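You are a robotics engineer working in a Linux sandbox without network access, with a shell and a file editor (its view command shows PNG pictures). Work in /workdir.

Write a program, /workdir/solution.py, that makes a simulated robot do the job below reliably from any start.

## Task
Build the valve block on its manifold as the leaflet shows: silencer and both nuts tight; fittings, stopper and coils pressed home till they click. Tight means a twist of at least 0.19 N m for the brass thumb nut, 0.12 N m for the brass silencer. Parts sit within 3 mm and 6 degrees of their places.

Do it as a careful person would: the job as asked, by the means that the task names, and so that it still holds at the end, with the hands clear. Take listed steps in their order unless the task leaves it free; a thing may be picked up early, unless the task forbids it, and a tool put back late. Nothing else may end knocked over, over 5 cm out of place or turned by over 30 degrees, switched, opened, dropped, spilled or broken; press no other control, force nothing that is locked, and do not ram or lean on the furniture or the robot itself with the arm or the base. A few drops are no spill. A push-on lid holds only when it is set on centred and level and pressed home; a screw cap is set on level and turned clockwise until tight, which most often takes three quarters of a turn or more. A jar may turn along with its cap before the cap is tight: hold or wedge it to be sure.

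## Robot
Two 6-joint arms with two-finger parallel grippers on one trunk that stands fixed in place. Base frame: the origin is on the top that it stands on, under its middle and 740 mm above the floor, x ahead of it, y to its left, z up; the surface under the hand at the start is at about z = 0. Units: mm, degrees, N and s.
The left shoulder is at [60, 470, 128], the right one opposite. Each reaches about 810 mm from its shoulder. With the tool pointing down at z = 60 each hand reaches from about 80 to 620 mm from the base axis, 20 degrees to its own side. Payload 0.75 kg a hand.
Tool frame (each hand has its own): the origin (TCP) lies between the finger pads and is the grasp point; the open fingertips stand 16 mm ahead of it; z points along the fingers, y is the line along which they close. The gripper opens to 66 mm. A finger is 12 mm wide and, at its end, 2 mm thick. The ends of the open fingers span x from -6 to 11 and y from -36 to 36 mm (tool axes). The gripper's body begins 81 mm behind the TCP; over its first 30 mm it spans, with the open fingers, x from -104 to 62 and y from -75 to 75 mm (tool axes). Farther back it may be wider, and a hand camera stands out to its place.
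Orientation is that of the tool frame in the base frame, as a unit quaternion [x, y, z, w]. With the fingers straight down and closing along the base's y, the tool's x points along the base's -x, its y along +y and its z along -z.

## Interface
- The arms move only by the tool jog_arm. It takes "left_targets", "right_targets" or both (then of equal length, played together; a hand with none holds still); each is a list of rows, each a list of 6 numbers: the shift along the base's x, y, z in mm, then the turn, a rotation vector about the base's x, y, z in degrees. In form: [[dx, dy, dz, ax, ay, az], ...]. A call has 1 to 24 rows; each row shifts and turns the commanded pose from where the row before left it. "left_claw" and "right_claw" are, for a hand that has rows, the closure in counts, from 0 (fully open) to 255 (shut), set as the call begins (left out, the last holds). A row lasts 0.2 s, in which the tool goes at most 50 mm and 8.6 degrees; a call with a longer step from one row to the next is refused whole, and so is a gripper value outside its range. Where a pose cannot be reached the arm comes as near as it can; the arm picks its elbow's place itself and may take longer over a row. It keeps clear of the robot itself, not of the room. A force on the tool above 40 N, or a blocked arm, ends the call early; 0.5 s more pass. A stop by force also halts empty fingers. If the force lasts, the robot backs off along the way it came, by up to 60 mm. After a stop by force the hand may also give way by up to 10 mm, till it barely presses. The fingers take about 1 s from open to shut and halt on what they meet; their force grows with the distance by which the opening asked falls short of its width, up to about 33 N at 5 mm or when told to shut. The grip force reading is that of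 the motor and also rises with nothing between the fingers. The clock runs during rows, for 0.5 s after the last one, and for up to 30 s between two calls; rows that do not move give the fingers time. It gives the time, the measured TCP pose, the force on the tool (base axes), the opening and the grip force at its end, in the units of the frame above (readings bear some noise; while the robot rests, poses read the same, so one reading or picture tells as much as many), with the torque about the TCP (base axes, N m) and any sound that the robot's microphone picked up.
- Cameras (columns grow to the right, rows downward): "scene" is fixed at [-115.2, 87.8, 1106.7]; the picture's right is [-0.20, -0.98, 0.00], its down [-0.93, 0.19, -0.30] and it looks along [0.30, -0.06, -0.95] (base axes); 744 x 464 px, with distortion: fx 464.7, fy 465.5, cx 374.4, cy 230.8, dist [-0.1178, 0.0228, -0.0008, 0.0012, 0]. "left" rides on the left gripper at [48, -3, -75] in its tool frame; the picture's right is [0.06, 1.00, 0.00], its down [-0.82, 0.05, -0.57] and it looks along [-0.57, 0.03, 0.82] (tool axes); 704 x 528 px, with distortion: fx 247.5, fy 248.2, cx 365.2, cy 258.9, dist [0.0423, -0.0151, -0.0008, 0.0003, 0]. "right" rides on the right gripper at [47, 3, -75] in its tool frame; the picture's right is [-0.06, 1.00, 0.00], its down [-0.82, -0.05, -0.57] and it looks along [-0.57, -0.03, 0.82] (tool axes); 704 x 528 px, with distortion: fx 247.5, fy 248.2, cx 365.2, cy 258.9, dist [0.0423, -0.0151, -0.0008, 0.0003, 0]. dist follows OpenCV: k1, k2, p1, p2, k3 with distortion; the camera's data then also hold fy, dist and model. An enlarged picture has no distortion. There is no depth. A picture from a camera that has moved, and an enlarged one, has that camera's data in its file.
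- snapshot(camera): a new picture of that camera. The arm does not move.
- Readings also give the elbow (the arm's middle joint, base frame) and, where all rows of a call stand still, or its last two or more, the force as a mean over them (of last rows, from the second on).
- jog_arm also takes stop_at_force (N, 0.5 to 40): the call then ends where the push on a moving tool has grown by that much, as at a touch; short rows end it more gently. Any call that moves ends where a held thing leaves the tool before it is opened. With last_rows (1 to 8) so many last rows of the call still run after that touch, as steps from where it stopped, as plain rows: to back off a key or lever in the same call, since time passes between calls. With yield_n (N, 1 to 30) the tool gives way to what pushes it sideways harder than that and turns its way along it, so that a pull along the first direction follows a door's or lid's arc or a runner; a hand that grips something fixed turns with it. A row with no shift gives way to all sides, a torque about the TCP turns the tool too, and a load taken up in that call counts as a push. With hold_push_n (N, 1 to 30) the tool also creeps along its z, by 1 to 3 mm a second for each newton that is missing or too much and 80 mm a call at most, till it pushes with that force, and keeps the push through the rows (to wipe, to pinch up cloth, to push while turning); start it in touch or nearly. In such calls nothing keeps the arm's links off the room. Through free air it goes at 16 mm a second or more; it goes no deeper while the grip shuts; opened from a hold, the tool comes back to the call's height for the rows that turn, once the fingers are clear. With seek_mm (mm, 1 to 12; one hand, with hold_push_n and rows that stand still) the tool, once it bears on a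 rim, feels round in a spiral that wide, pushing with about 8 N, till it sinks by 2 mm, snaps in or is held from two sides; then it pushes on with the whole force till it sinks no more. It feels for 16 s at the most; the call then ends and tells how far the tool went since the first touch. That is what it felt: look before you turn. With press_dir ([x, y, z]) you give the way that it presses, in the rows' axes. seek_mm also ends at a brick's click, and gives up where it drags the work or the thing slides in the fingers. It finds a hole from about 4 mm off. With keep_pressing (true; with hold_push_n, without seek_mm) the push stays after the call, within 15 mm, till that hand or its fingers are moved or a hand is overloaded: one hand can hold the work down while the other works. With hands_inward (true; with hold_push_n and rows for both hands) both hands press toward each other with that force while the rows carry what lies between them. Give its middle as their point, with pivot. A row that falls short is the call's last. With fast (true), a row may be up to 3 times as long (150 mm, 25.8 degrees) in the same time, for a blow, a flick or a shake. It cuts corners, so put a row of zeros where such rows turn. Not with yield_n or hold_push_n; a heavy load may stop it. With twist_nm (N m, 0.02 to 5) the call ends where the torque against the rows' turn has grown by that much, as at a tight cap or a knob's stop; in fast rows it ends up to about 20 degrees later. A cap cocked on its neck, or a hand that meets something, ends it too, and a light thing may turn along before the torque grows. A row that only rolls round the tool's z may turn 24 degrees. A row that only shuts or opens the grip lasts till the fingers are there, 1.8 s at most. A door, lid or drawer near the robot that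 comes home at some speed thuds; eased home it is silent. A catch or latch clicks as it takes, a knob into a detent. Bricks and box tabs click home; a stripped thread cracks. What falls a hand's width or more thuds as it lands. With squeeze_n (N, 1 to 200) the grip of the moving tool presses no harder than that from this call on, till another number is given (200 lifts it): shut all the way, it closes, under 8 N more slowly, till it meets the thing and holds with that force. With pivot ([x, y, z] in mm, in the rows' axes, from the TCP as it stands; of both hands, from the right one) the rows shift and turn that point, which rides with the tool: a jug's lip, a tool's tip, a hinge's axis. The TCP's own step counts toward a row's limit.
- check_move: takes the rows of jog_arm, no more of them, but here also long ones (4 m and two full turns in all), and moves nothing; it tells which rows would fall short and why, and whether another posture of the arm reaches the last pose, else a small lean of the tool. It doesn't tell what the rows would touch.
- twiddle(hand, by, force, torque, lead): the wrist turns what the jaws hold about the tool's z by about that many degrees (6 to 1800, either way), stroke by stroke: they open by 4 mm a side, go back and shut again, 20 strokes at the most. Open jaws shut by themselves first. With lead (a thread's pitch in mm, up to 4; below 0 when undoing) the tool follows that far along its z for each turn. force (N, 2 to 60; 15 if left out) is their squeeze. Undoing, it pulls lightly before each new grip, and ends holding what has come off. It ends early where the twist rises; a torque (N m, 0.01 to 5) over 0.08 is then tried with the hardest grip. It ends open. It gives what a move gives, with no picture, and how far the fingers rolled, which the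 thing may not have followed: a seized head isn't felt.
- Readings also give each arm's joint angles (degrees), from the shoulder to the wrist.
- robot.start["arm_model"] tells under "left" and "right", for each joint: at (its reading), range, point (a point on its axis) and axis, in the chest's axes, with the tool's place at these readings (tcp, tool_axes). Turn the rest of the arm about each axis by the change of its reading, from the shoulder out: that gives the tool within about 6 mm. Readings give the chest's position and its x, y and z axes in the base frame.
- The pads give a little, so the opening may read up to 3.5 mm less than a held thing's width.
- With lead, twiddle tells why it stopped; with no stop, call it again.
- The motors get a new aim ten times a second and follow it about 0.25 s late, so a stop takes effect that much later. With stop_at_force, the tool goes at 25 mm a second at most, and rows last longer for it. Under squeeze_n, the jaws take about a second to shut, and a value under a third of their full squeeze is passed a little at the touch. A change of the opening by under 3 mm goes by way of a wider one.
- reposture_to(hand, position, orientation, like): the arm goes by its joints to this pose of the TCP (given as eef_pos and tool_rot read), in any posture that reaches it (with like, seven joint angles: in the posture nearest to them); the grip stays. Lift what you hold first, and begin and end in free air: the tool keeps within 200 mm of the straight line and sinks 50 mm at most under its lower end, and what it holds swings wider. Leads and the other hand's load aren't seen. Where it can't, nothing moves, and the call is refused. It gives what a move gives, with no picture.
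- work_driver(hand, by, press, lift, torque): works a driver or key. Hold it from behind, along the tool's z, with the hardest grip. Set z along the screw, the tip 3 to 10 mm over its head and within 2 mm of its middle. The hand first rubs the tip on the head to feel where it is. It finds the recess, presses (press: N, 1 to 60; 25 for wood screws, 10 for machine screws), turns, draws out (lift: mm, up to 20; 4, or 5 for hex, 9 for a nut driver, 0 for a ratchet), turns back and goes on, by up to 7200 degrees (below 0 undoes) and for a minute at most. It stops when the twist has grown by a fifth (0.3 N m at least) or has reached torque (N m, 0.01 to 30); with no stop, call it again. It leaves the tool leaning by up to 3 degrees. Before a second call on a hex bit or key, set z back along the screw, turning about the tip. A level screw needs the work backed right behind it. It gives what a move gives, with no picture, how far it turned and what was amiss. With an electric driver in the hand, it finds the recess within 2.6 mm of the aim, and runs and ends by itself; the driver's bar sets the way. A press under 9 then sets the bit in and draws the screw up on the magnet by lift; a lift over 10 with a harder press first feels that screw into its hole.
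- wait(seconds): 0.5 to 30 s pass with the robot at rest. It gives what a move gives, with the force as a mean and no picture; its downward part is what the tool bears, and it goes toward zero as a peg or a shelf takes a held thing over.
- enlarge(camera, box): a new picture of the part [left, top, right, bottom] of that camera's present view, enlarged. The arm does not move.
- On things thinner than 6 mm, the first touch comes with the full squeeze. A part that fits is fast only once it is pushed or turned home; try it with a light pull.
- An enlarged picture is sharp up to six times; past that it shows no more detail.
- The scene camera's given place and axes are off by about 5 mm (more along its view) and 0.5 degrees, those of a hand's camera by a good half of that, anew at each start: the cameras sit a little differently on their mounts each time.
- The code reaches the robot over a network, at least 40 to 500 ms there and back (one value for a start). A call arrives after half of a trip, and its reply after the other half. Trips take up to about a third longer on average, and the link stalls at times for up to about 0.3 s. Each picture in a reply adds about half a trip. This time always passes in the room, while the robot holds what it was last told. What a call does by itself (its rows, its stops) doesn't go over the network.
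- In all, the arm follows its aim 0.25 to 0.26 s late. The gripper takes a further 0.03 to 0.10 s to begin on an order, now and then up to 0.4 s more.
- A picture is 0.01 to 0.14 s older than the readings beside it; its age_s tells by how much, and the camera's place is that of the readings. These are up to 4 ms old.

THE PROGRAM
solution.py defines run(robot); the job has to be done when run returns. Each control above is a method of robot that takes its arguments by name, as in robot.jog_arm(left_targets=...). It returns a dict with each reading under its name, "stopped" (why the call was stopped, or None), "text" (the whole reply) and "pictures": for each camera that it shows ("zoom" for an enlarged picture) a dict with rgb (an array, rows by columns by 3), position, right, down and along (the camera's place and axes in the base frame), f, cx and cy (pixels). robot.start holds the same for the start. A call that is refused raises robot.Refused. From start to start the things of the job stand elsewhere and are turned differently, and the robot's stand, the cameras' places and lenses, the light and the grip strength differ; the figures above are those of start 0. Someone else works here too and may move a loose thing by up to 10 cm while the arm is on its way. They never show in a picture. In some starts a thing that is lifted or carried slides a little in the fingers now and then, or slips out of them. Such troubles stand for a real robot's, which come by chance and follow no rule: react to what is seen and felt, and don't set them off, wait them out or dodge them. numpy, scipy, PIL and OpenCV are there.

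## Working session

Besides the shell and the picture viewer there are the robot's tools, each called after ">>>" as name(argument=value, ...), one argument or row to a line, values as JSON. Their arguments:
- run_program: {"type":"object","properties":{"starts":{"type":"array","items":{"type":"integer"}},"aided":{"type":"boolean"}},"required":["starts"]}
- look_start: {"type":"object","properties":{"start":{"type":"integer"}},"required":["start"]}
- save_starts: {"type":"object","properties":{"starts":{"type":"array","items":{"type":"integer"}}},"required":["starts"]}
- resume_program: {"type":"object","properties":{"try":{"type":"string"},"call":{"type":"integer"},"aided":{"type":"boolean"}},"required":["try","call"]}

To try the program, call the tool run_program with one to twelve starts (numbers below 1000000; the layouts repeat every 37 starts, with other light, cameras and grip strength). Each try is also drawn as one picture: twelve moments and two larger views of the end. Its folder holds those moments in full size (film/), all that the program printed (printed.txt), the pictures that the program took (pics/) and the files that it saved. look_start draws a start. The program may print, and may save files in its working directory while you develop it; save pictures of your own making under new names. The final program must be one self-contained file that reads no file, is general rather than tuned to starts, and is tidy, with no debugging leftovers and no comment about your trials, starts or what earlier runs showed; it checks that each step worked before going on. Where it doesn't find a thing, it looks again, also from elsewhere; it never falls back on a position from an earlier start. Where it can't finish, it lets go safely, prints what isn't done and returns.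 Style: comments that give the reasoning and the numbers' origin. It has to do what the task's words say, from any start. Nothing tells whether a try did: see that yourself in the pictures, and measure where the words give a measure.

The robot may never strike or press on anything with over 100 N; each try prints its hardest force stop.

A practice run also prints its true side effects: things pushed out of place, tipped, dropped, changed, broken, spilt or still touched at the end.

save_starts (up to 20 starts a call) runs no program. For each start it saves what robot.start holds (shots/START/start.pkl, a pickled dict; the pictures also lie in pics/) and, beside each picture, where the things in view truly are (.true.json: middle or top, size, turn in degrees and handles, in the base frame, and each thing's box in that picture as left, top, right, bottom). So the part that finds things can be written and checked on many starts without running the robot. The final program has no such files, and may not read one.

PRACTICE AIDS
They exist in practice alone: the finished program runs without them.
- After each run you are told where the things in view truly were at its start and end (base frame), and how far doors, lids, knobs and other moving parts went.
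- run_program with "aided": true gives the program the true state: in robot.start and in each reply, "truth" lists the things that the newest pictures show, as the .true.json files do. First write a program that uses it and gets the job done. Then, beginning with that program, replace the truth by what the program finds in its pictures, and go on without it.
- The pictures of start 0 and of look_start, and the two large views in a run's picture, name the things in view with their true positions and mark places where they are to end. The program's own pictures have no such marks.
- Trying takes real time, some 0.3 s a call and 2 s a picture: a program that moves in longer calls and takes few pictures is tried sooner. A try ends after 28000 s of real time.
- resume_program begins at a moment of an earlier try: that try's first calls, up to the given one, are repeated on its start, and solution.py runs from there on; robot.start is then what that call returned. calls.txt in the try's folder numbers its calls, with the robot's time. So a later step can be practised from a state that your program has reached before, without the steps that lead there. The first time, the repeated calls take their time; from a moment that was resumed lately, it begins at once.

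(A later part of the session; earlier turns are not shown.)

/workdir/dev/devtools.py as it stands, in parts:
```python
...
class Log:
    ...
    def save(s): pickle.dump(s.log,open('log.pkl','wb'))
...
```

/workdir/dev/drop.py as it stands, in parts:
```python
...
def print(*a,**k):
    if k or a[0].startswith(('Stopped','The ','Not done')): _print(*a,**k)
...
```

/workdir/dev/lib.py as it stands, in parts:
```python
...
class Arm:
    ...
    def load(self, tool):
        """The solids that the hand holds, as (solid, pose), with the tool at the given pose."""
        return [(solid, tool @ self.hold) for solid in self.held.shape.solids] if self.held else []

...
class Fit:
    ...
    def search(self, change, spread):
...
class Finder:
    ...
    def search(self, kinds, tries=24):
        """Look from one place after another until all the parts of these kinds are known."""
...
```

View /tmp/m1.png

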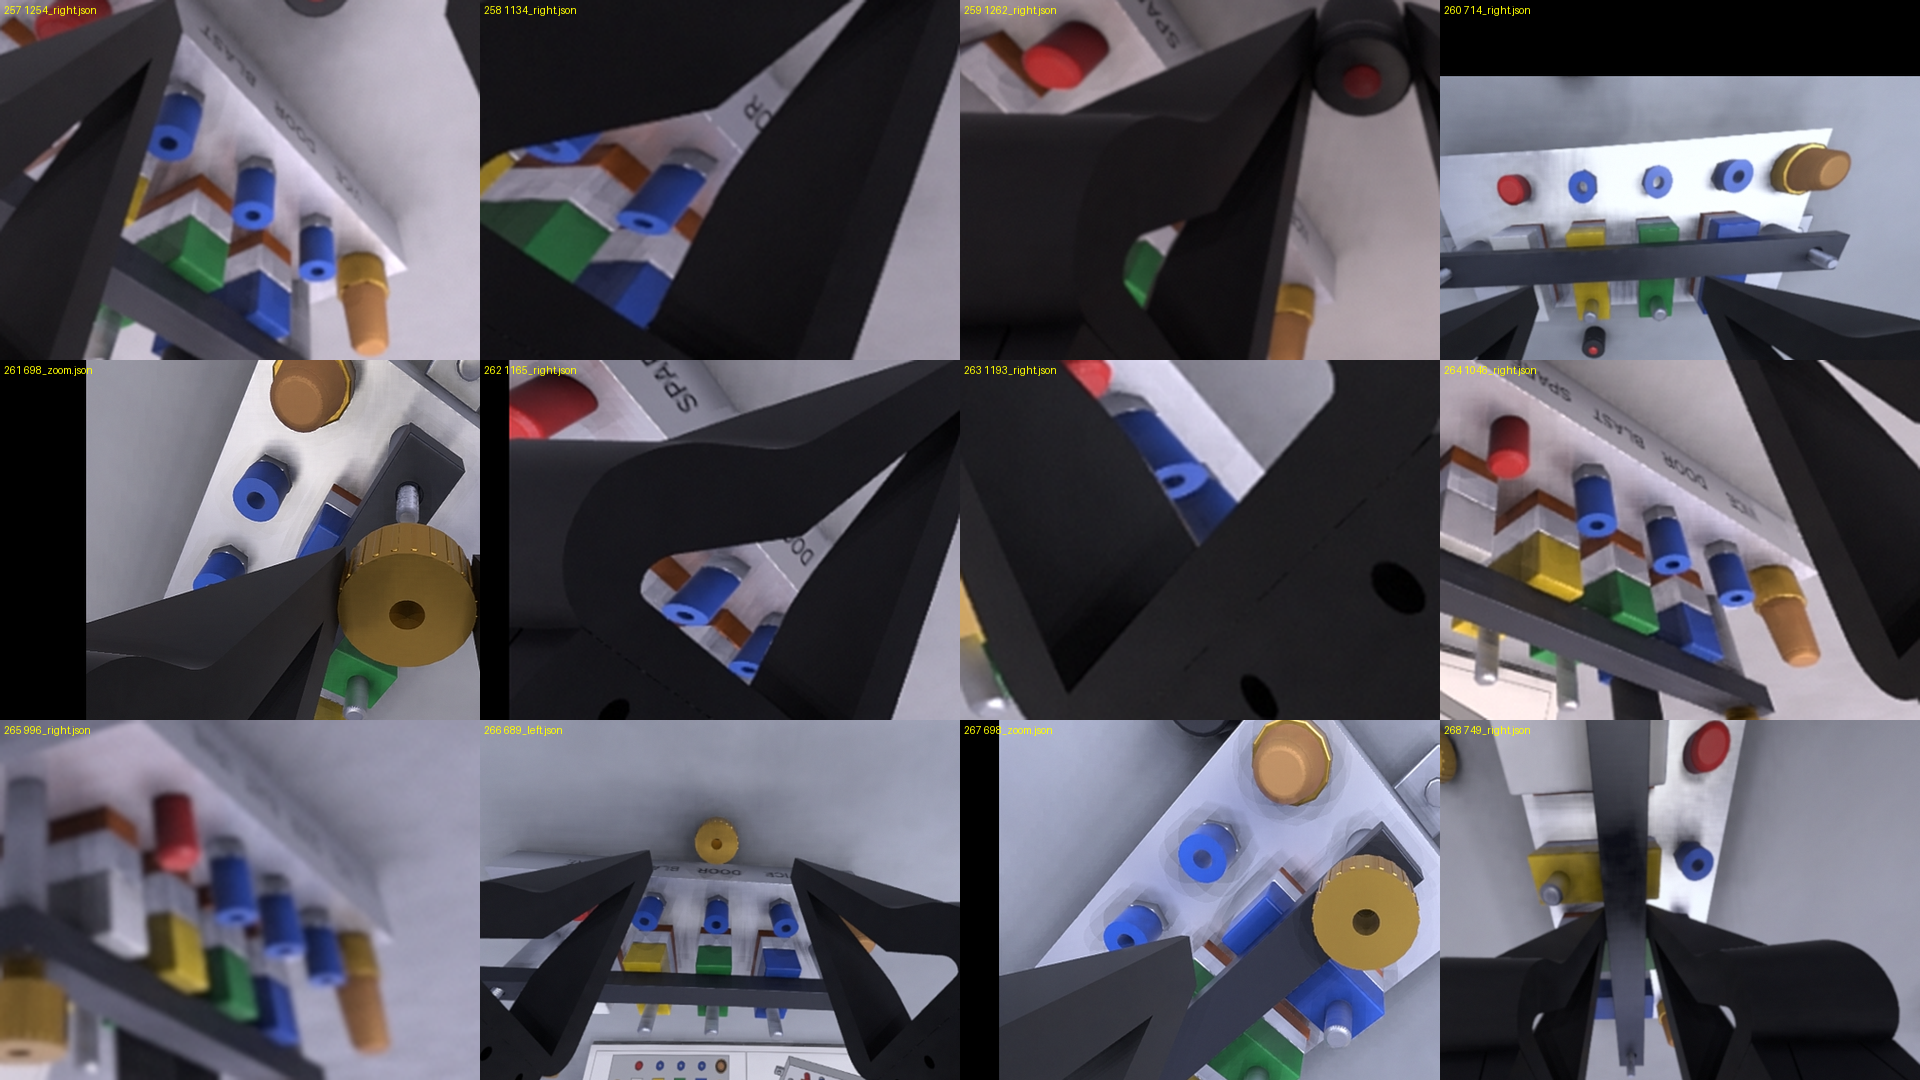

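View /tmp/m2.png

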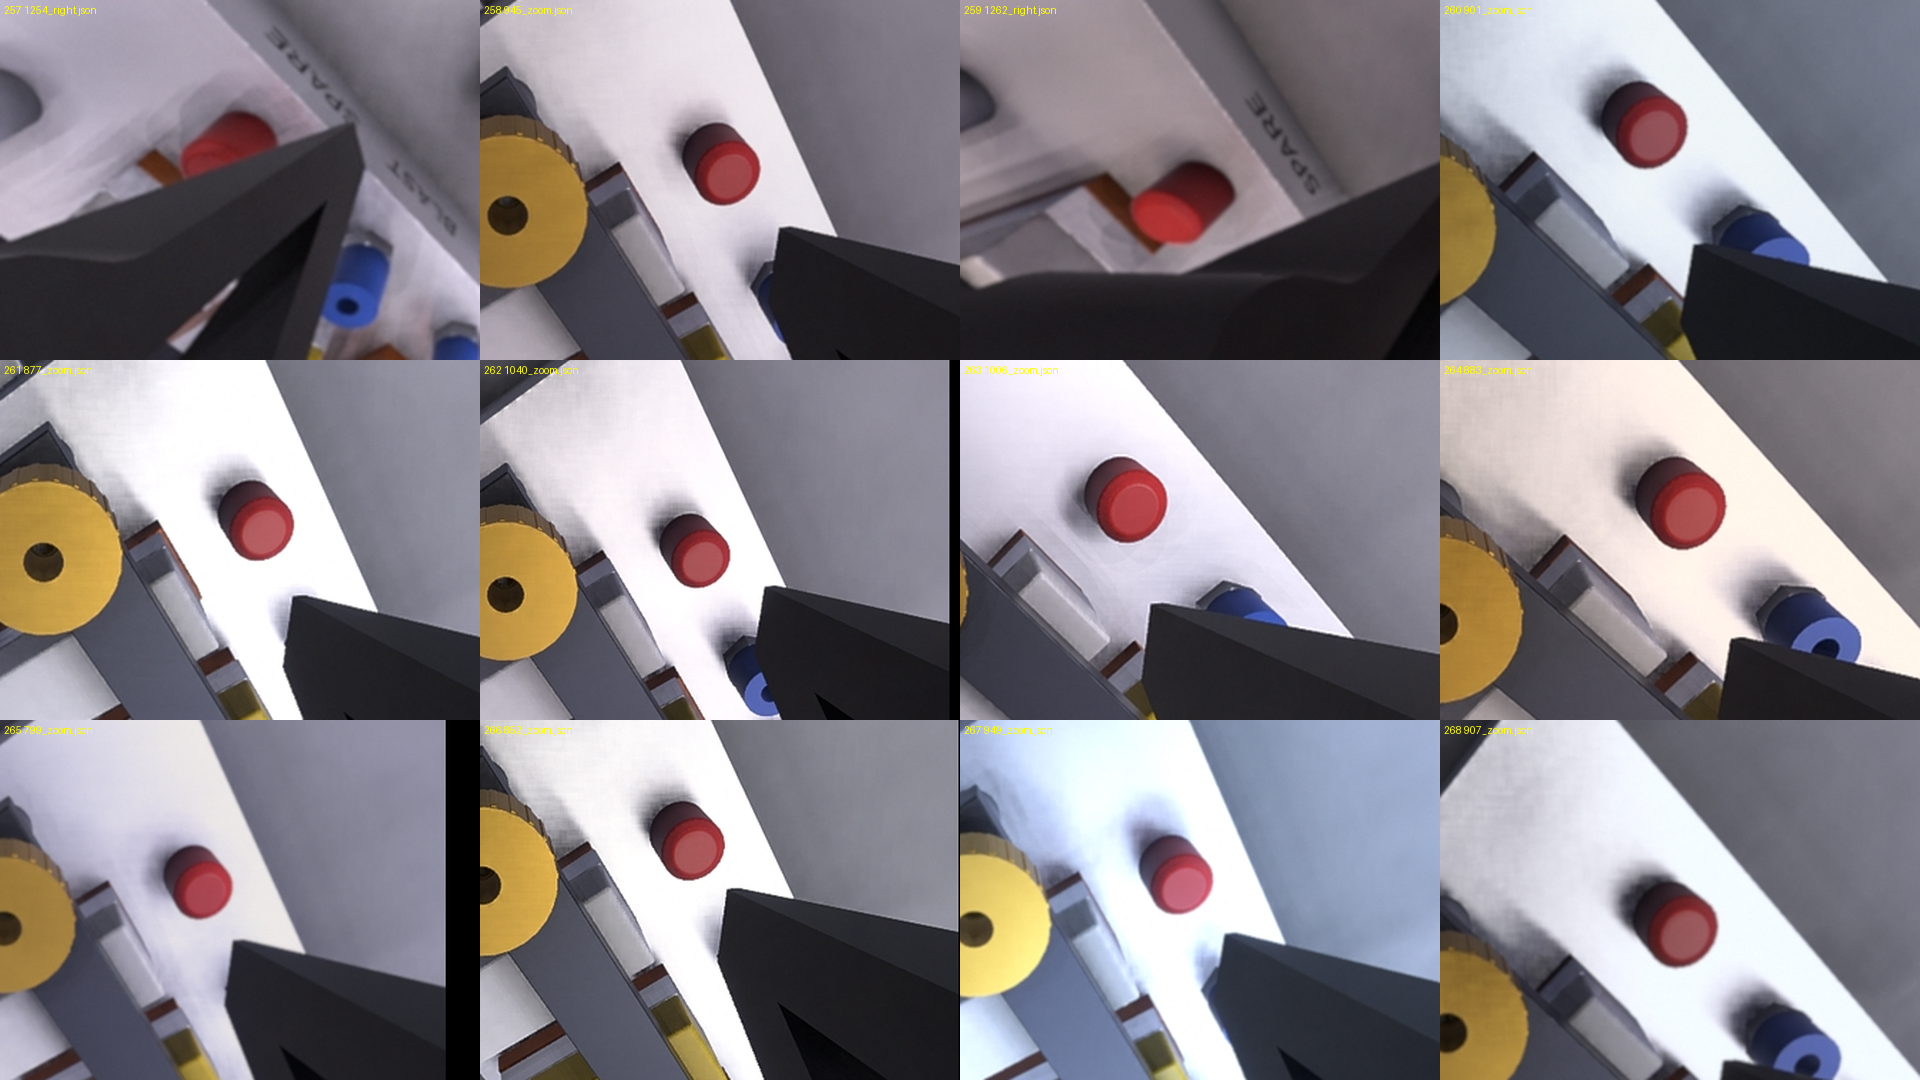

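```bash
cd /workdir; python3 - <<'E'
import glob,json,re,numpy as np
from PIL import Image,ImageDraw
M={257:(361,-120),258:(311,-70),259:(361,80),260:(311,-70),261:(311,-20),262:(311,-70),263:(311,-70),264:(361,-120),265:(311,-20),266:(261,-20),267:(311,30),268:(361,-120)}
print(Image.open('runs/053_start259/film.png').size, Image.open('runs/053_start259/film/11_1813s.png').size)
W=Image.new('RGB',(1920,1080))
for k,s in enumerate(M):
    f=sorted(glob.glob(f'runs/053_start{s}/film/*.png'))[-1]; im=Image.open(f).convert('RGB'); a=np.array(im).astype(int)
    m=((a[...,1]>a[...,0]+35)&(a[...,1]>a[...,2]+25))
    y,x=np.nonzero(m); c=(np.median(x),np.median(y)) if len(x) else (im.size[0]/2,im.size[1]/2)
    r=im.size[0]*0.11
    t=im.crop((int(c[0]-r),int(c[1]-r*.75),int(c[0]+r),int(c[1]+r*.75))).resize((480,360),Image.LANCZOS)
    ImageDraw.Draw(t).text((4,4),str(s),fill='red'); W.paste(t,(k%4*480,k//4*360))
W.save('/tmp/m.png')
E
grep -l -i "pull" dev/*.py; ls runs/053_start259/pics | grep png | awk -F_ '$1+0>=330 && $1+0<=520' | tr '\n' ' '
```

```text
(1280, 1000) (640, 400)
dev/lib.py
341_left.png 342_zoom.png 348_zoom.png 358_zoom.png 365_zoom.png 368_right.png 369_zoom.png 376_zoom.png 381_zoom.png 387_zoom.png 389_right.png 390_zoom.png 397_zoom.png 405_zoom.png 416_zoom.png 420_zoom.png 436_zoom.png 438_zoom.png 455_zoom.png 457_zoom.png 473_zoom.png 475_zoom.png 494_zoom.png 496_zoom.png 510_zoom.png 512_zoom.png 
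```

View /tmp/m.png

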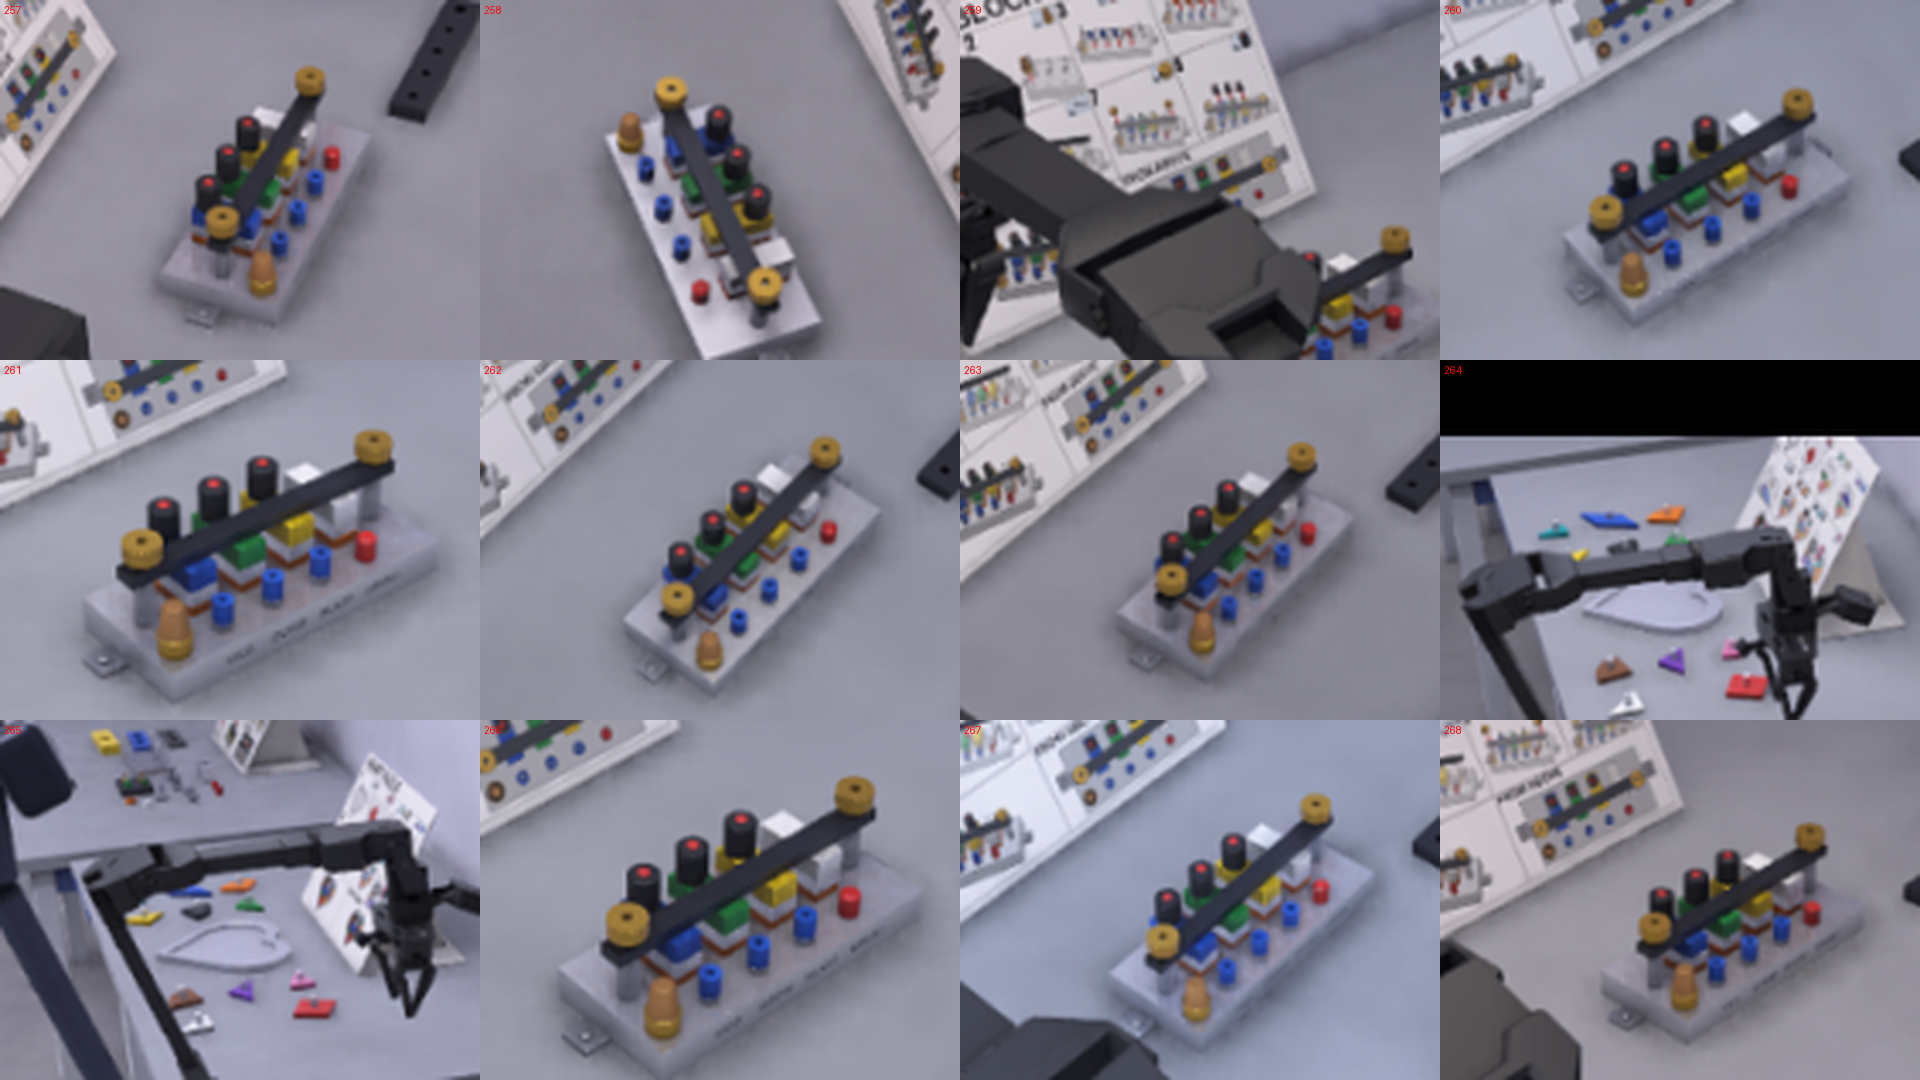

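```bash
cd /workdir; python3 - <<'E'
import glob,re
from PIL import Image,ImageDraw
W=Image.new('RGB',(1920,1200))
for r,s in enumerate((259,264,265)):
    f=sorted(glob.glob(f'runs/053_start{s}/film/*.png'))[-1]
    ps=sorted(glob.glob(f'runs/053_start{s}/pics/*_zoom.png'),key=lambda f:int(re.search(r'pics/(\d+)_',f).group(1)))
    film=Image.open(f'runs/053_start{s}/film.png').convert('RGB')
    W.paste(film.crop((0,600,1280,1000)),(0,r*400))
    im=Image.open(ps[-1] if s!=259 else ps[-9]).convert('RGB'); im.thumbnail((640,400)); ImageDraw.Draw(im).text((4,4),str(s),fill='red'); W.paste(im,(1280,r*400))
W.save('/tmp/m.png')
W=Image.new('RGB',(1920,1080))
ps=[p for p in sorted(glob.glob('runs/053_start259/pics/*_zoom.png'),key=lambda f:int(re.search(r'pics/(\d+)_',f).group(1))) if 395<=int(re.search(r'pics/(\d+)_',p).group(1))<=560]
print([p.split('/')[-1] for p in ps])
for k,p in enumerate(ps[:4]+ps[4:13:2]+ps[13:16]):
    im=Image.open(p).convert('RGB').resize((480,360)); ImageDraw.Draw(im).text((4,4),p.split('/')[-1],fill='red'); W.paste(im,(k%4*480,k//4*360))
W.save('/tmp/m2.png')
E
cat dev/restore.py | head -40; cat dev/devtools.py | head -70
```

```text
['397_zoom.png', '405_zoom.png', '416_zoom.png', '420_zoom.png', '436_zoom.png', '438_zoom.png', '455_zoom.png', '457_zoom.png', '473_zoom.png', '475_zoom.png', '494_zoom.png', '496_zoom.png', '510_zoom.png', '512_zoom.png', '527_zoom.png', '532_zoom.png', '538_zoom.png', '550_zoom.png', '558_zoom.png']
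def restore(robot,run,file):
    """a Job as it stood in an earlier run"""
    d='/workdir/runs/'+run+'/';first=pickle.load(open(d+'log.pkl','rb'))[0][2];st=pickle.load(open(d+file,'rb'))
    for h in ('left','right'): first['pictures'][h]['rgb']=np.zeros((528,704,3),np.uint8)
    robot.start=first;robot=Log(robot);job=Job(robot);c=job.cell
    r=robot.wait(seconds=0.5)
    for a in c.arms:
        a.offset,a.mount=st['arms'][a.hand];a.read(r);a.find_aim();a.set_claw(a.opening)
    kinds={k.name:k for k in job.finder.stock};fixed={'manifold':MANIFOLD,'leaflet':STAND,"leaflet's foot":STAND_FOOT}
    for n,T in st['things']:
        if n in kinds: c.things.append(Part(kinds[n],T,2.))
        elif n in fixed: c.things.append(Thing(n,fixed[n],T))
        if n=='manifold': c.manifold=c.things[-1]
    for s in job.seats:
        for p in job.finder.loose(s.kind):
            if norm(p.T[:3,3]-job.place_of(s)[:3,3])<8 and not s.part: p.seat,s.part=s,p;s.done=s.fast=True
    job.finder.doubt*=.05
    return robot,job
import pickle, time, os
np.set_printoptions(suppress=True,linewidth=200,precision=2)
class Log:
    def __init__(s,robot): s.r=robot; s.log=[('start',{},s.slim(robot.start))]; s.start=robot.start; s.Refused=robot.Refused
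    def slim(s,r):
        r=dict(r); r['pictures']={c:{k:v for k,v in p.items() if k!='rgb'} for c,p in r.get('pictures',{}).items()}; return r
    def __getattr__(s,n):
        def f(**k):
            r=getattr(s.r,n)(**k); s.log.append((n,k,s.slim(r))); return r
        return f
    def save(s): pickle.dump(s.log,open('log.pkl','wb'))
NOTES=open('notes.txt','w') if 'runs' in os.getcwd() else None
def _short(v):
    if isinstance(v,np.ndarray) and v.shape==(4,4): return '@(%.1f %.1f %.1f h%.0f t%.0f)'%(*v[:3,3],heading(v[:3,0] if abs(v[2,2])>.7 else v[:3,2]),angle_between(v[:3,2],EZ))
    if isinstance(v,(float,np.floating)): return '%.2f'%v
    return str(v)
def _note(self,*values):
    log=self.robot.log;t=next((r['time'] for _,_,r in log[::-1] if 'time' in r),0)
    print('c%d t%.0f cpu%.0f'%(len(log)-1,t,time.process_time()),*map(_short,values),file=NOTES,flush=True)
Cell.note=_note
def dump_cal(c,f='cal.pkl'): pickle.dump(dict(s=[(a.hand,)+tuple(r) for a,*r in c.sightings],M=c.manifold.T,arms={a.hand:(a.offset,a.mount) for a in c.arms},things=[(t.name,t.T) for t in c.things]),open(f,'wb'))
```

View /tmp/m.png

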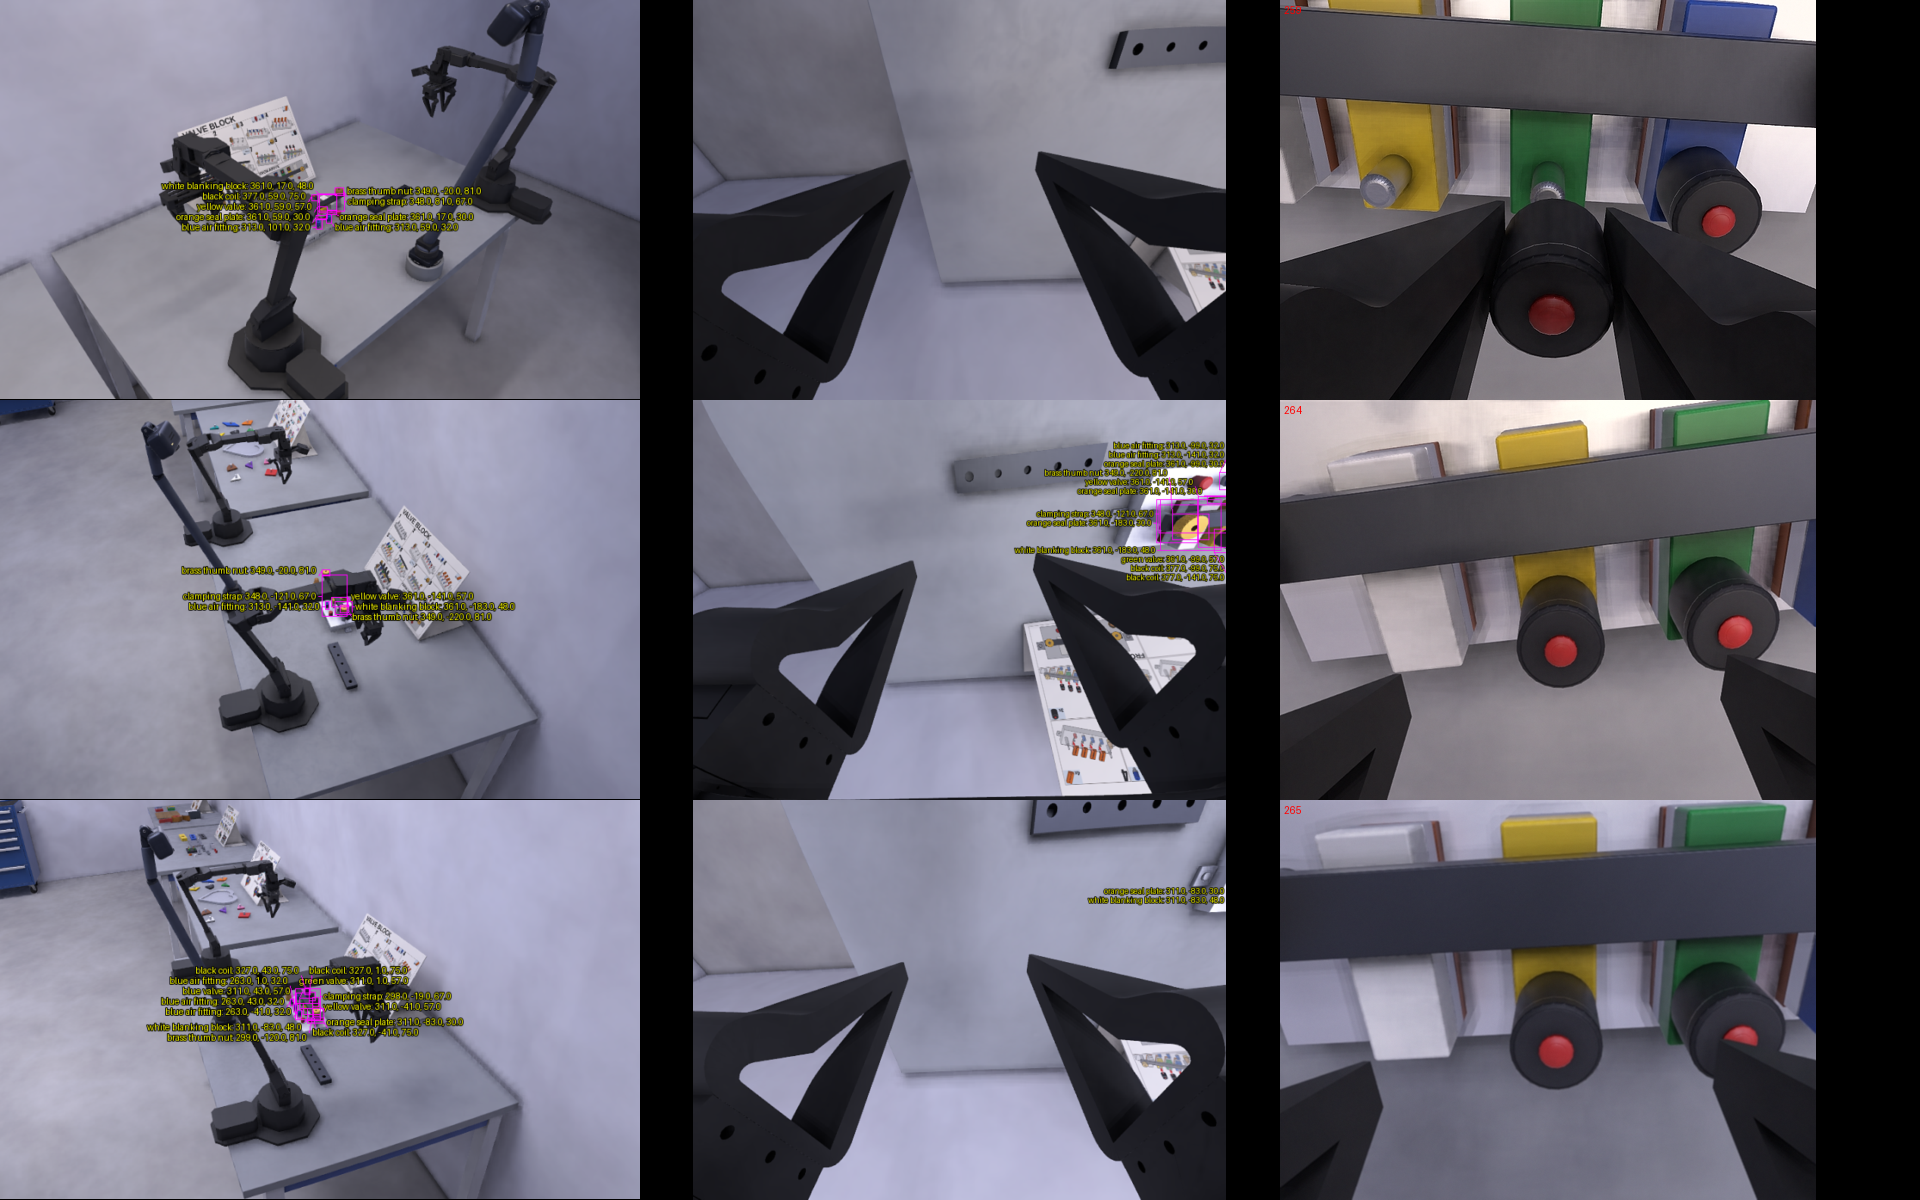

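View /tmp/m2.png

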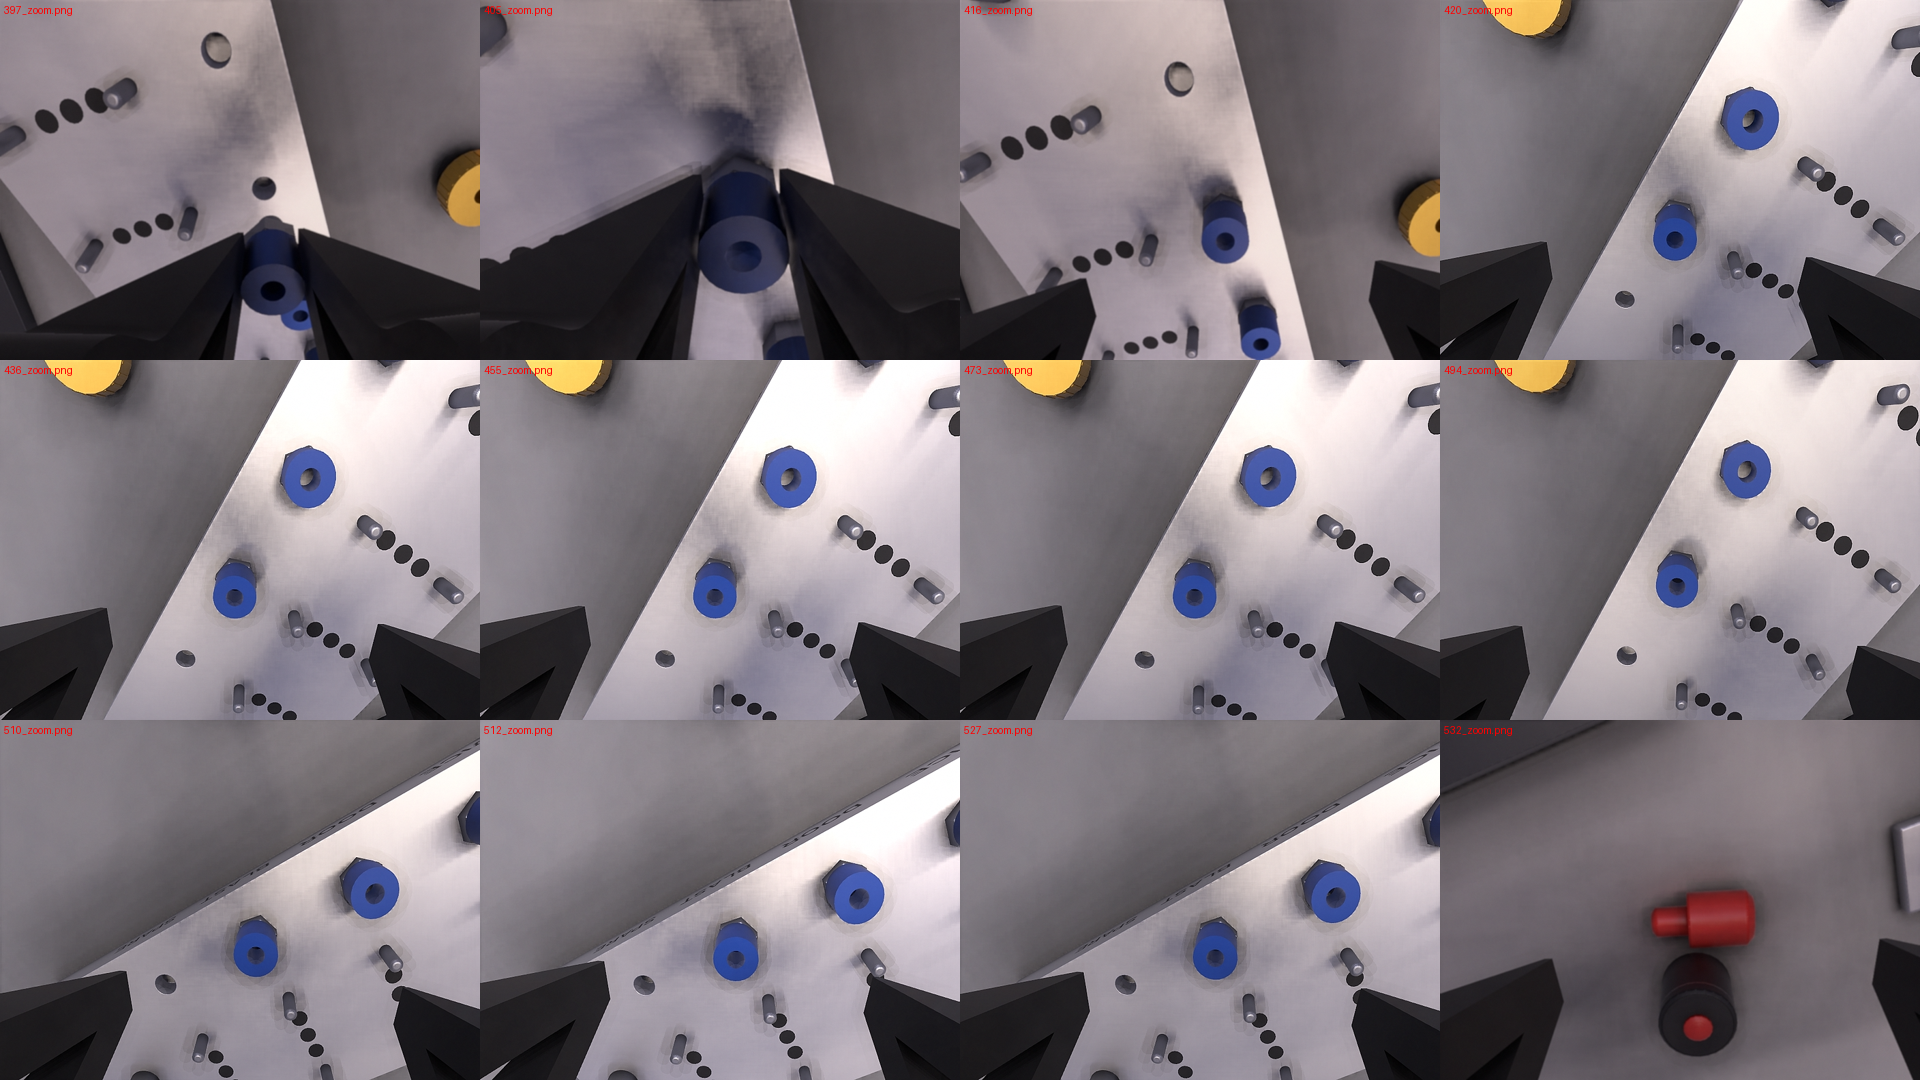

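```bash
cd /workdir; sed -n '398,420p' runs/053_start259/calls.txt; python3 - <<'E'
import glob,json,re,numpy as np
from PIL import Image,ImageDraw
W=Image.new('RGB',(1920,960))
want=[(259,(349,180,81),'left nut',0),(264,(377,-57,75),'coil 1',0),(265,(311,-41,30),'seal 3',1),(259,(313,182,40),'silencer',0),(264,(313,-18,40),'silencer',0),(265,(263,82,40),'silencer',0)]
for k,(s,p,name,early) in enumerate(want):
    fs=sorted(glob.glob(f'runs/053_start{s}/pics/*_zoom.json'),key=lambda f:int(re.search(r'pics/(\d+)_',f).group(1)))
    c=[]
    for f in fs:
        j=json.load(open(f)); l=np.array([j['right'],j['down'],j['along']])@(np.array(p)-j['position'])
        px=l[:2]/l[2]*j['f']+[j['cx'],j['cy']]
        if 20<l[2]<260 and abs(px-[352,262]).max()<(90 if name!='silencer' else 200): c.append(f)
    if early:
        def orange(f):
            a=np.array(Image.open(f[:-4]+'png').convert('RGB')).astype(int)[200:320,300:400]; return ((a[...,0]>1.5*a[...,1])&(a[...,1]>1.3*a[...,2])).mean()
        c=[f for f in c if orange(f)>0.3]
    im=Image.open(c[-1][:-4]+'png').convert('RGB').resize((640,480)); ImageDraw.Draw(im).text((4,4),f'{s} {name} {c[-1].split("/")[-1]}',fill='red'); W.paste(im,(k%3*640,k//3*480))
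W.save('/tmp/m.png')
E
```

```text
398 594.2 s jog_arm
399 595.2 s jog_arm
400 596.2 s jog_arm
401 597.3 s jog_arm
402 598.3 s jog_arm
403 599.4 s jog_arm
404 600.4 s jog_arm
405 601.5 s jog_arm
406 603.3 s jog_arm
407 604.9 s jog_arm
408 605.1 s enlarge
409 607.1 s jog_arm
410 607.3 s enlarge
411 609.3 s jog_arm
412 611.4 s jog_arm
413 613.4 s jog_arm
414 615.5 s jog_arm
415 617.5 s jog_arm
416 618.9 s jog_arm
417 620.0 s jog_arm
418 621.0 s jog_arm
419 622.1 s jog_arm
420 623.1 s jog_arm
```

View /tmp/m.png

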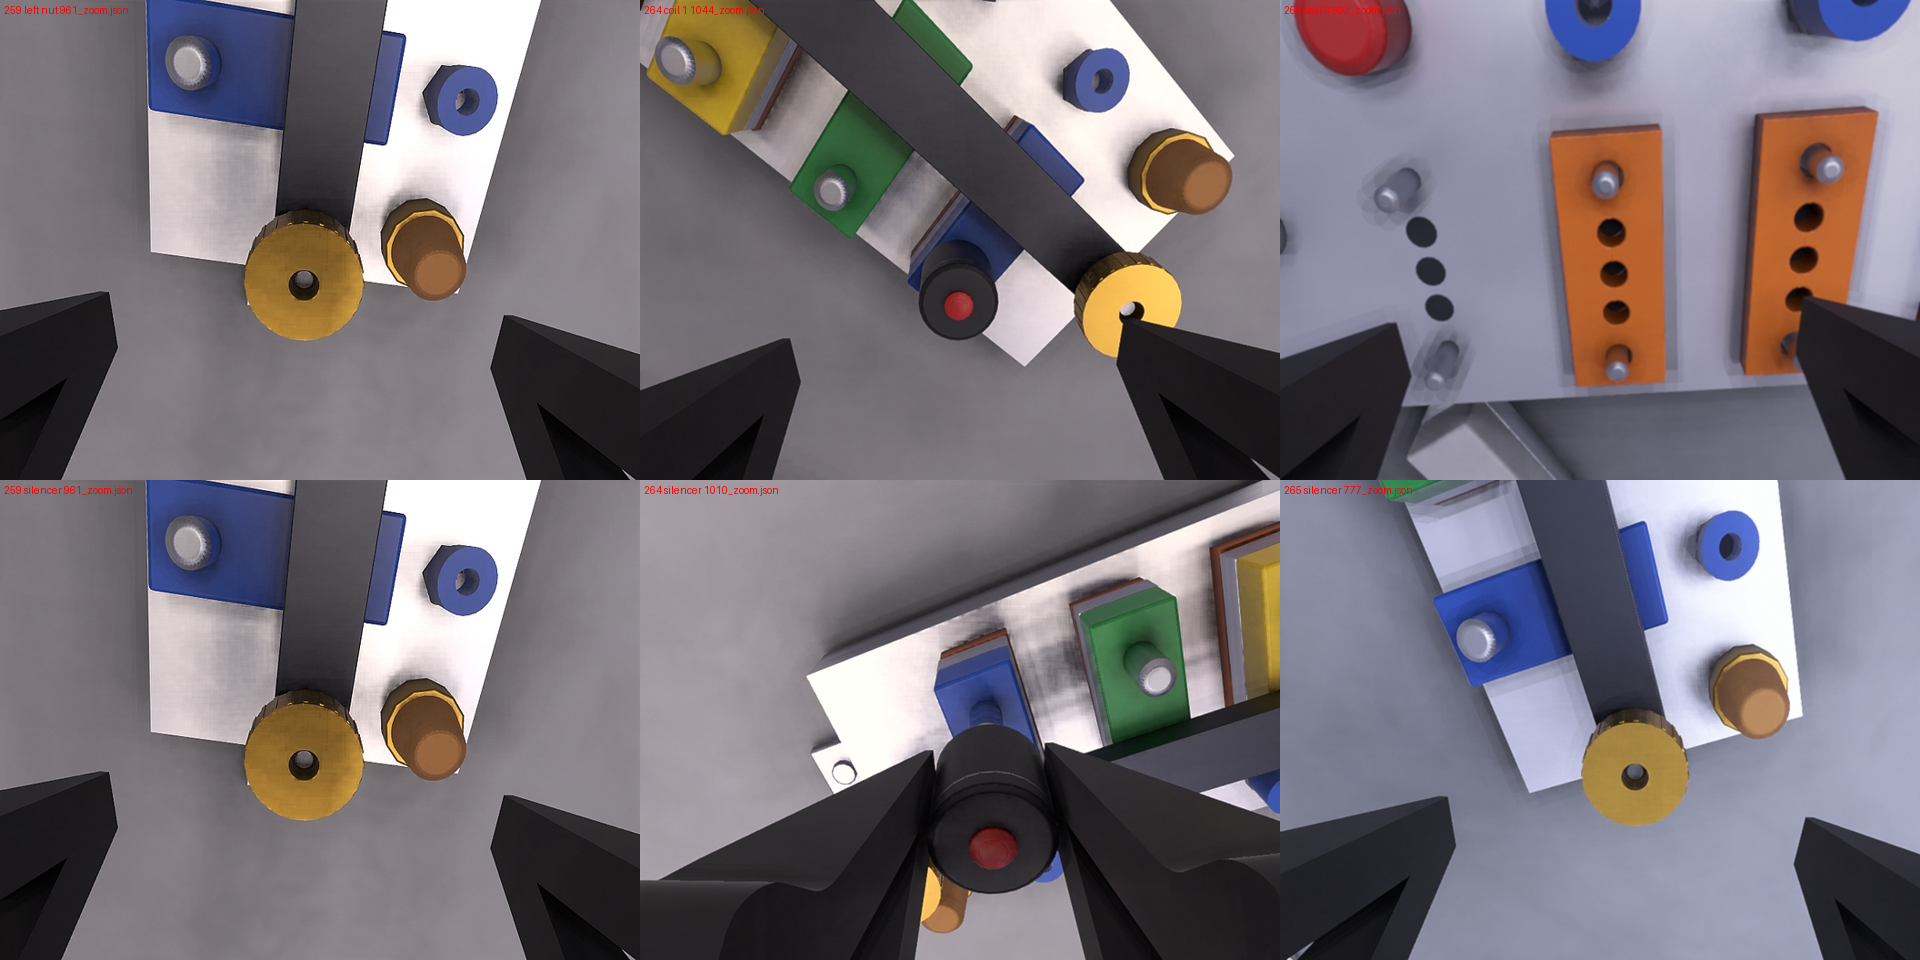

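```bash
cd /workdir; python3 - <<'E'
import glob,re
calls=[l.split() for l in open('runs/053_start259/calls.txt')]
pc=[c for c in calls if c and c[-1] in('snapshot','enlarge')]
ps=sorted([f.split('/')[-1] for f in glob.glob('runs/053_start259/pics/*.png')],key=lambda f:int(f.split('_')[0]))
print(len(pc),len(ps),ps[:6])
ps=ps[len(ps)-len(pc):]
for c,p in zip(pc,ps):
    if 385<int(p.split('_')[0])<440: print(c,p)
E
sed -n '362,397p' runs/053_start259/calls.txt | tr '\n' ';'
```

```text
202 205 ['000_scene.png', '000_left.png', '000_right.png', '004_left.png', '006_zoom.png', '009_zoom.png']
['344', '507.4', 's', 'enlarge'] 387_zoom.png
['346', '511.7', 's', 'snapshot'] 389_right.png
['347', '512.2', 's', 'enlarge'] 390_zoom.png
['353', '523.2', 's', 'enlarge'] 397_zoom.png
['361', '537.0', 's', 'enlarge'] 405_zoom.png
['371', '548.1', 's', 'enlarge'] 416_zoom.png
['375', '559.9', 's', 'enlarge'] 420_zoom.png
['390', '580.5', 's', 'enlarge'] 436_zoom.png
['392', '582.7', 's', 'enlarge'] 438_zoom.png
362 538.2 s jog_arm;363 539.2 s jog_arm;364 540.2 s jog_arm;365 541.3 s jog_arm;366 542.3 s jog_arm;367 543.4 s jog_arm;368 544.7 s jog_arm;369 546.5 s jog_arm;370 548.0 s jog_arm;371 548.1 s enlarge;372 551.9 s jog_arm;373 555.1 s jog_arm;374 559.7 s jog_arm;375 559.9 s enlarge;376 562.0 s jog_arm;377 563.8 s jog_arm;378 565.9 s jog_arm;379 567.9 s jog_arm;380 569.3 s jog_arm;381 570.4 s jog_arm;382 571.4 s jog_arm;383 572.6 s jog_arm;384 573.7 s jog_arm;385 574.8 s jog_arm;386 575.8 s jog_arm;387 576.8 s jog_arm;388 578.7 s jog_arm;389 580.3 s jog_arm;390 580.5 s enlarge;391 582.5 s jog_arm;392 582.7 s enlarge;393 584.7 s jog_arm;394 586.6 s jog_arm;395 588.6 s jog_arm;396 590.6 s jog_arm;397 592.7 s jog_arm;
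```

```bash
cd /workdir; cat > solution.py <<'E'
def run(robot):
    r = robot.wait(seconds=0.5)
    print(r["right_eef_pos"], r["right_wrist_force"], r["right_opening"], r.get("heard"))
    for k in range(16):
        r = robot.jog_arm(right_targets=[[0, 0, 2, 0, 0, 0], [0] * 6, [0] * 6])
        print(k, r["right_eef_pos"], r["right_wrist_force"], r["right_opening"], r.get("heard"))
E
```

```text
(no output)
```

>>> resume_program(
  try="053_start259",
  call=367,
  aided=true,
)

```text
start 259: the program ran to its end; ended at 564 s after 17 calls; force stops 0; side effects: valve fitting2 is still touched; picture: runs/054_start259/film.png
truly, at the start (base frame, mm): orange seal plate middle [342.0, 321.0, 4.0], turned -27.0 degrees; orange seal plate middle [527.0, 399.0, 4.0], turned -33.0 degrees; orange seal plate middle [172.0, 171.0, 4.0], turned 77.0 degrees; orange seal plate middle [246.0, 300.0, 4.0], turned -36.0 degrees; blue valve middle [124.0, 231.0, 23.0], turned 111.0 degrees; green valve middle [265.0, 405.0, 23.0], turned -155.0 degrees; yellow valve middle [424.0, 358.0, 23.0], turned 132.0 degrees; white blanking block middle [329.0, 397.0, 14.0], turned -141.0 degrees; clamping strap middle [466.0, 98.0, 5.0], turned 66.0 degrees; black coil middle [190.0, -341.0, 13.0], turned 45.0 degrees; black coil middle [477.0, -221.0, 13.0], turned -146.0 degrees; black coil middle [369.0, -125.0, 13.0], turned -56.0 degrees; brass thumb nut middle [386.0, -319.0, 9.0], turned -30.0 degrees; brass thumb nut middle [236.0, 92.0, 9.0], turned -50.0 degrees; blue air fitting middle [363.0, -221.0, 16.0], turned -173.0 degrees; blue air fitting middle [452.0, -160.0, 16.0], turned -175.0 degrees
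truly, at the end (base frame, mm): orange seal plate middle [342.0, 321.0, 4.0], turned -27.0 degrees; orange seal plate middle [527.0, 399.0, 4.0], turned -33.0 degrees; orange seal plate middle [172.0, 171.0, 4.0], turned 77.0 degrees; orange seal plate middle [246.0, 300.0, 4.0], turned -36.0 degrees; blue valve middle [124.0, 231.0, 23.0], turned 111.0 degrees; green valve middle [265.0, 405.0, 23.0], turned -155.0 degrees; yellow valve middle [424.0, 358.0, 23.0], turned 132.0 degrees; white blanking block middle [329.0, 397.0, 14.0], turned -141.0 degrees; clamping strap middle [466.0, 98.0, 5.0], turned 66.0 degrees; black coil middle [190.0, -341.0, 13.0], turned 45.0 degrees; black coil middle [477.0, -221.0, 13.0], turned -146.0 degrees; black coil middle [369.0, -125.0, 13.0], turned -56.0 degrees; brass thumb nut middle [386.0, -319.0, 9.0], turned -30.0 degrees; brass thumb nut middle [236.0, 92.0, 9.0], turned -50.0 degrees; blue air fitting middle [313.0, 143.0, 32.0], turned -148.0 degrees; blue air fitting middle [313.0, 101.0, 32.0], turned -158.0 degrees
[312.1, 64.6, 47.3] [-6.9, -13.9, -4.2] 13.5 None
0 [312.1, 64.7, 47.3] [-5.9, -15.5, -6.6] 13.5 None
1 [312.1, 64.7, 47.3] [-6.5, -16.5, -7.2] 13.5 None
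2 [311.7, 64.3, 50.3] [-3.9, -8.8, -3.2] 13.5 pop
3 [311.8, 64.5, 52.1] [-2.7, -7.4, -3.6] 13.5 None
4 [311.8, 64.5, 52.4] [-0.7, -2.5, -2.6] 13.5 None
5 [311.9, 64.3, 54.1] [-2.3, -5.6, -3.5] 13.5 None
6 [311.8, 64.2, 59.5] [-4.2, -10.5, -1.8] 13.5 None
7 [311.7, 64.1, 60.5] [-5.4, -9.8, -2.7] 13.5 None
8 [311.8, 63.9, 61.2] [-4.4, -8.8, -3.2] 13.5 None
9 [311.9, 63.6, 62.6] [-4.1, -7.8, -2.7] 13.5 None
10 [312.1, 65.0, 68.6] [-5.9, -13.3, -2.5] 13.5 None
11 [312.0, 64.4, 69.3] [-4.9, -10.6, -2.8] 13.5 None
12 [311.8, 63.9, 70.9] [-4.6, -10.5, -2.8] 13.5 None
13 [312.2, 64.6, 74.6] [-4.3, -8.8, -2.7] 13.5 None
14 [311.9, 64.3, 76.0] [-5.1, -10.8, -2.9] 13.5 None
15 [311.8, 64.0, 77.6] [-5.6, -10.7, -3.0] 13.5 None
```

```bash
cd /workdir; cp bak/final_053.py solution.py; cmp solution.py bak/final_053.py && echo restored
```

```text
restored
```

```bash
cd /workdir; cmp solution.py runs/053_start268/solution.py && echo "identical to the tested file"; python3 -m py_compile solution.py && echo compiles; grep -n -E "open\(|pickle|truth|note\(|trace|start [0-9]|TODO|debug" solution.py; grep -n "^import\|^from" solution.py; grep -n "print(" solution.py; wc -l solution.py
```

```text
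identical to the tested file
compiles
12:from what the cameras show; so a part that was moved, has slid or has fallen is found and taken again.
15:import collections
16:import functools
17:import itertools
18:import re
20:import cv2
21:import numpy as np
22:from scipy.ndimage import maximum_filter1d
23:from scipy.optimize import least_squares
24:from scipy.spatial import ConvexHull, cKDTree
25:from scipy.spatial.transform import Rotation
2835:                print("Trying the %s again: %s." % (seat.name, trouble))
2859:            print("Stopped: %s." % trouble)
2861:        print("%s - %s" % (seat.name, seat.report()))
2863:    print("Not done: %s." % ", ".join(left) if left else "The valve block is built.")
2863 solution.py
```

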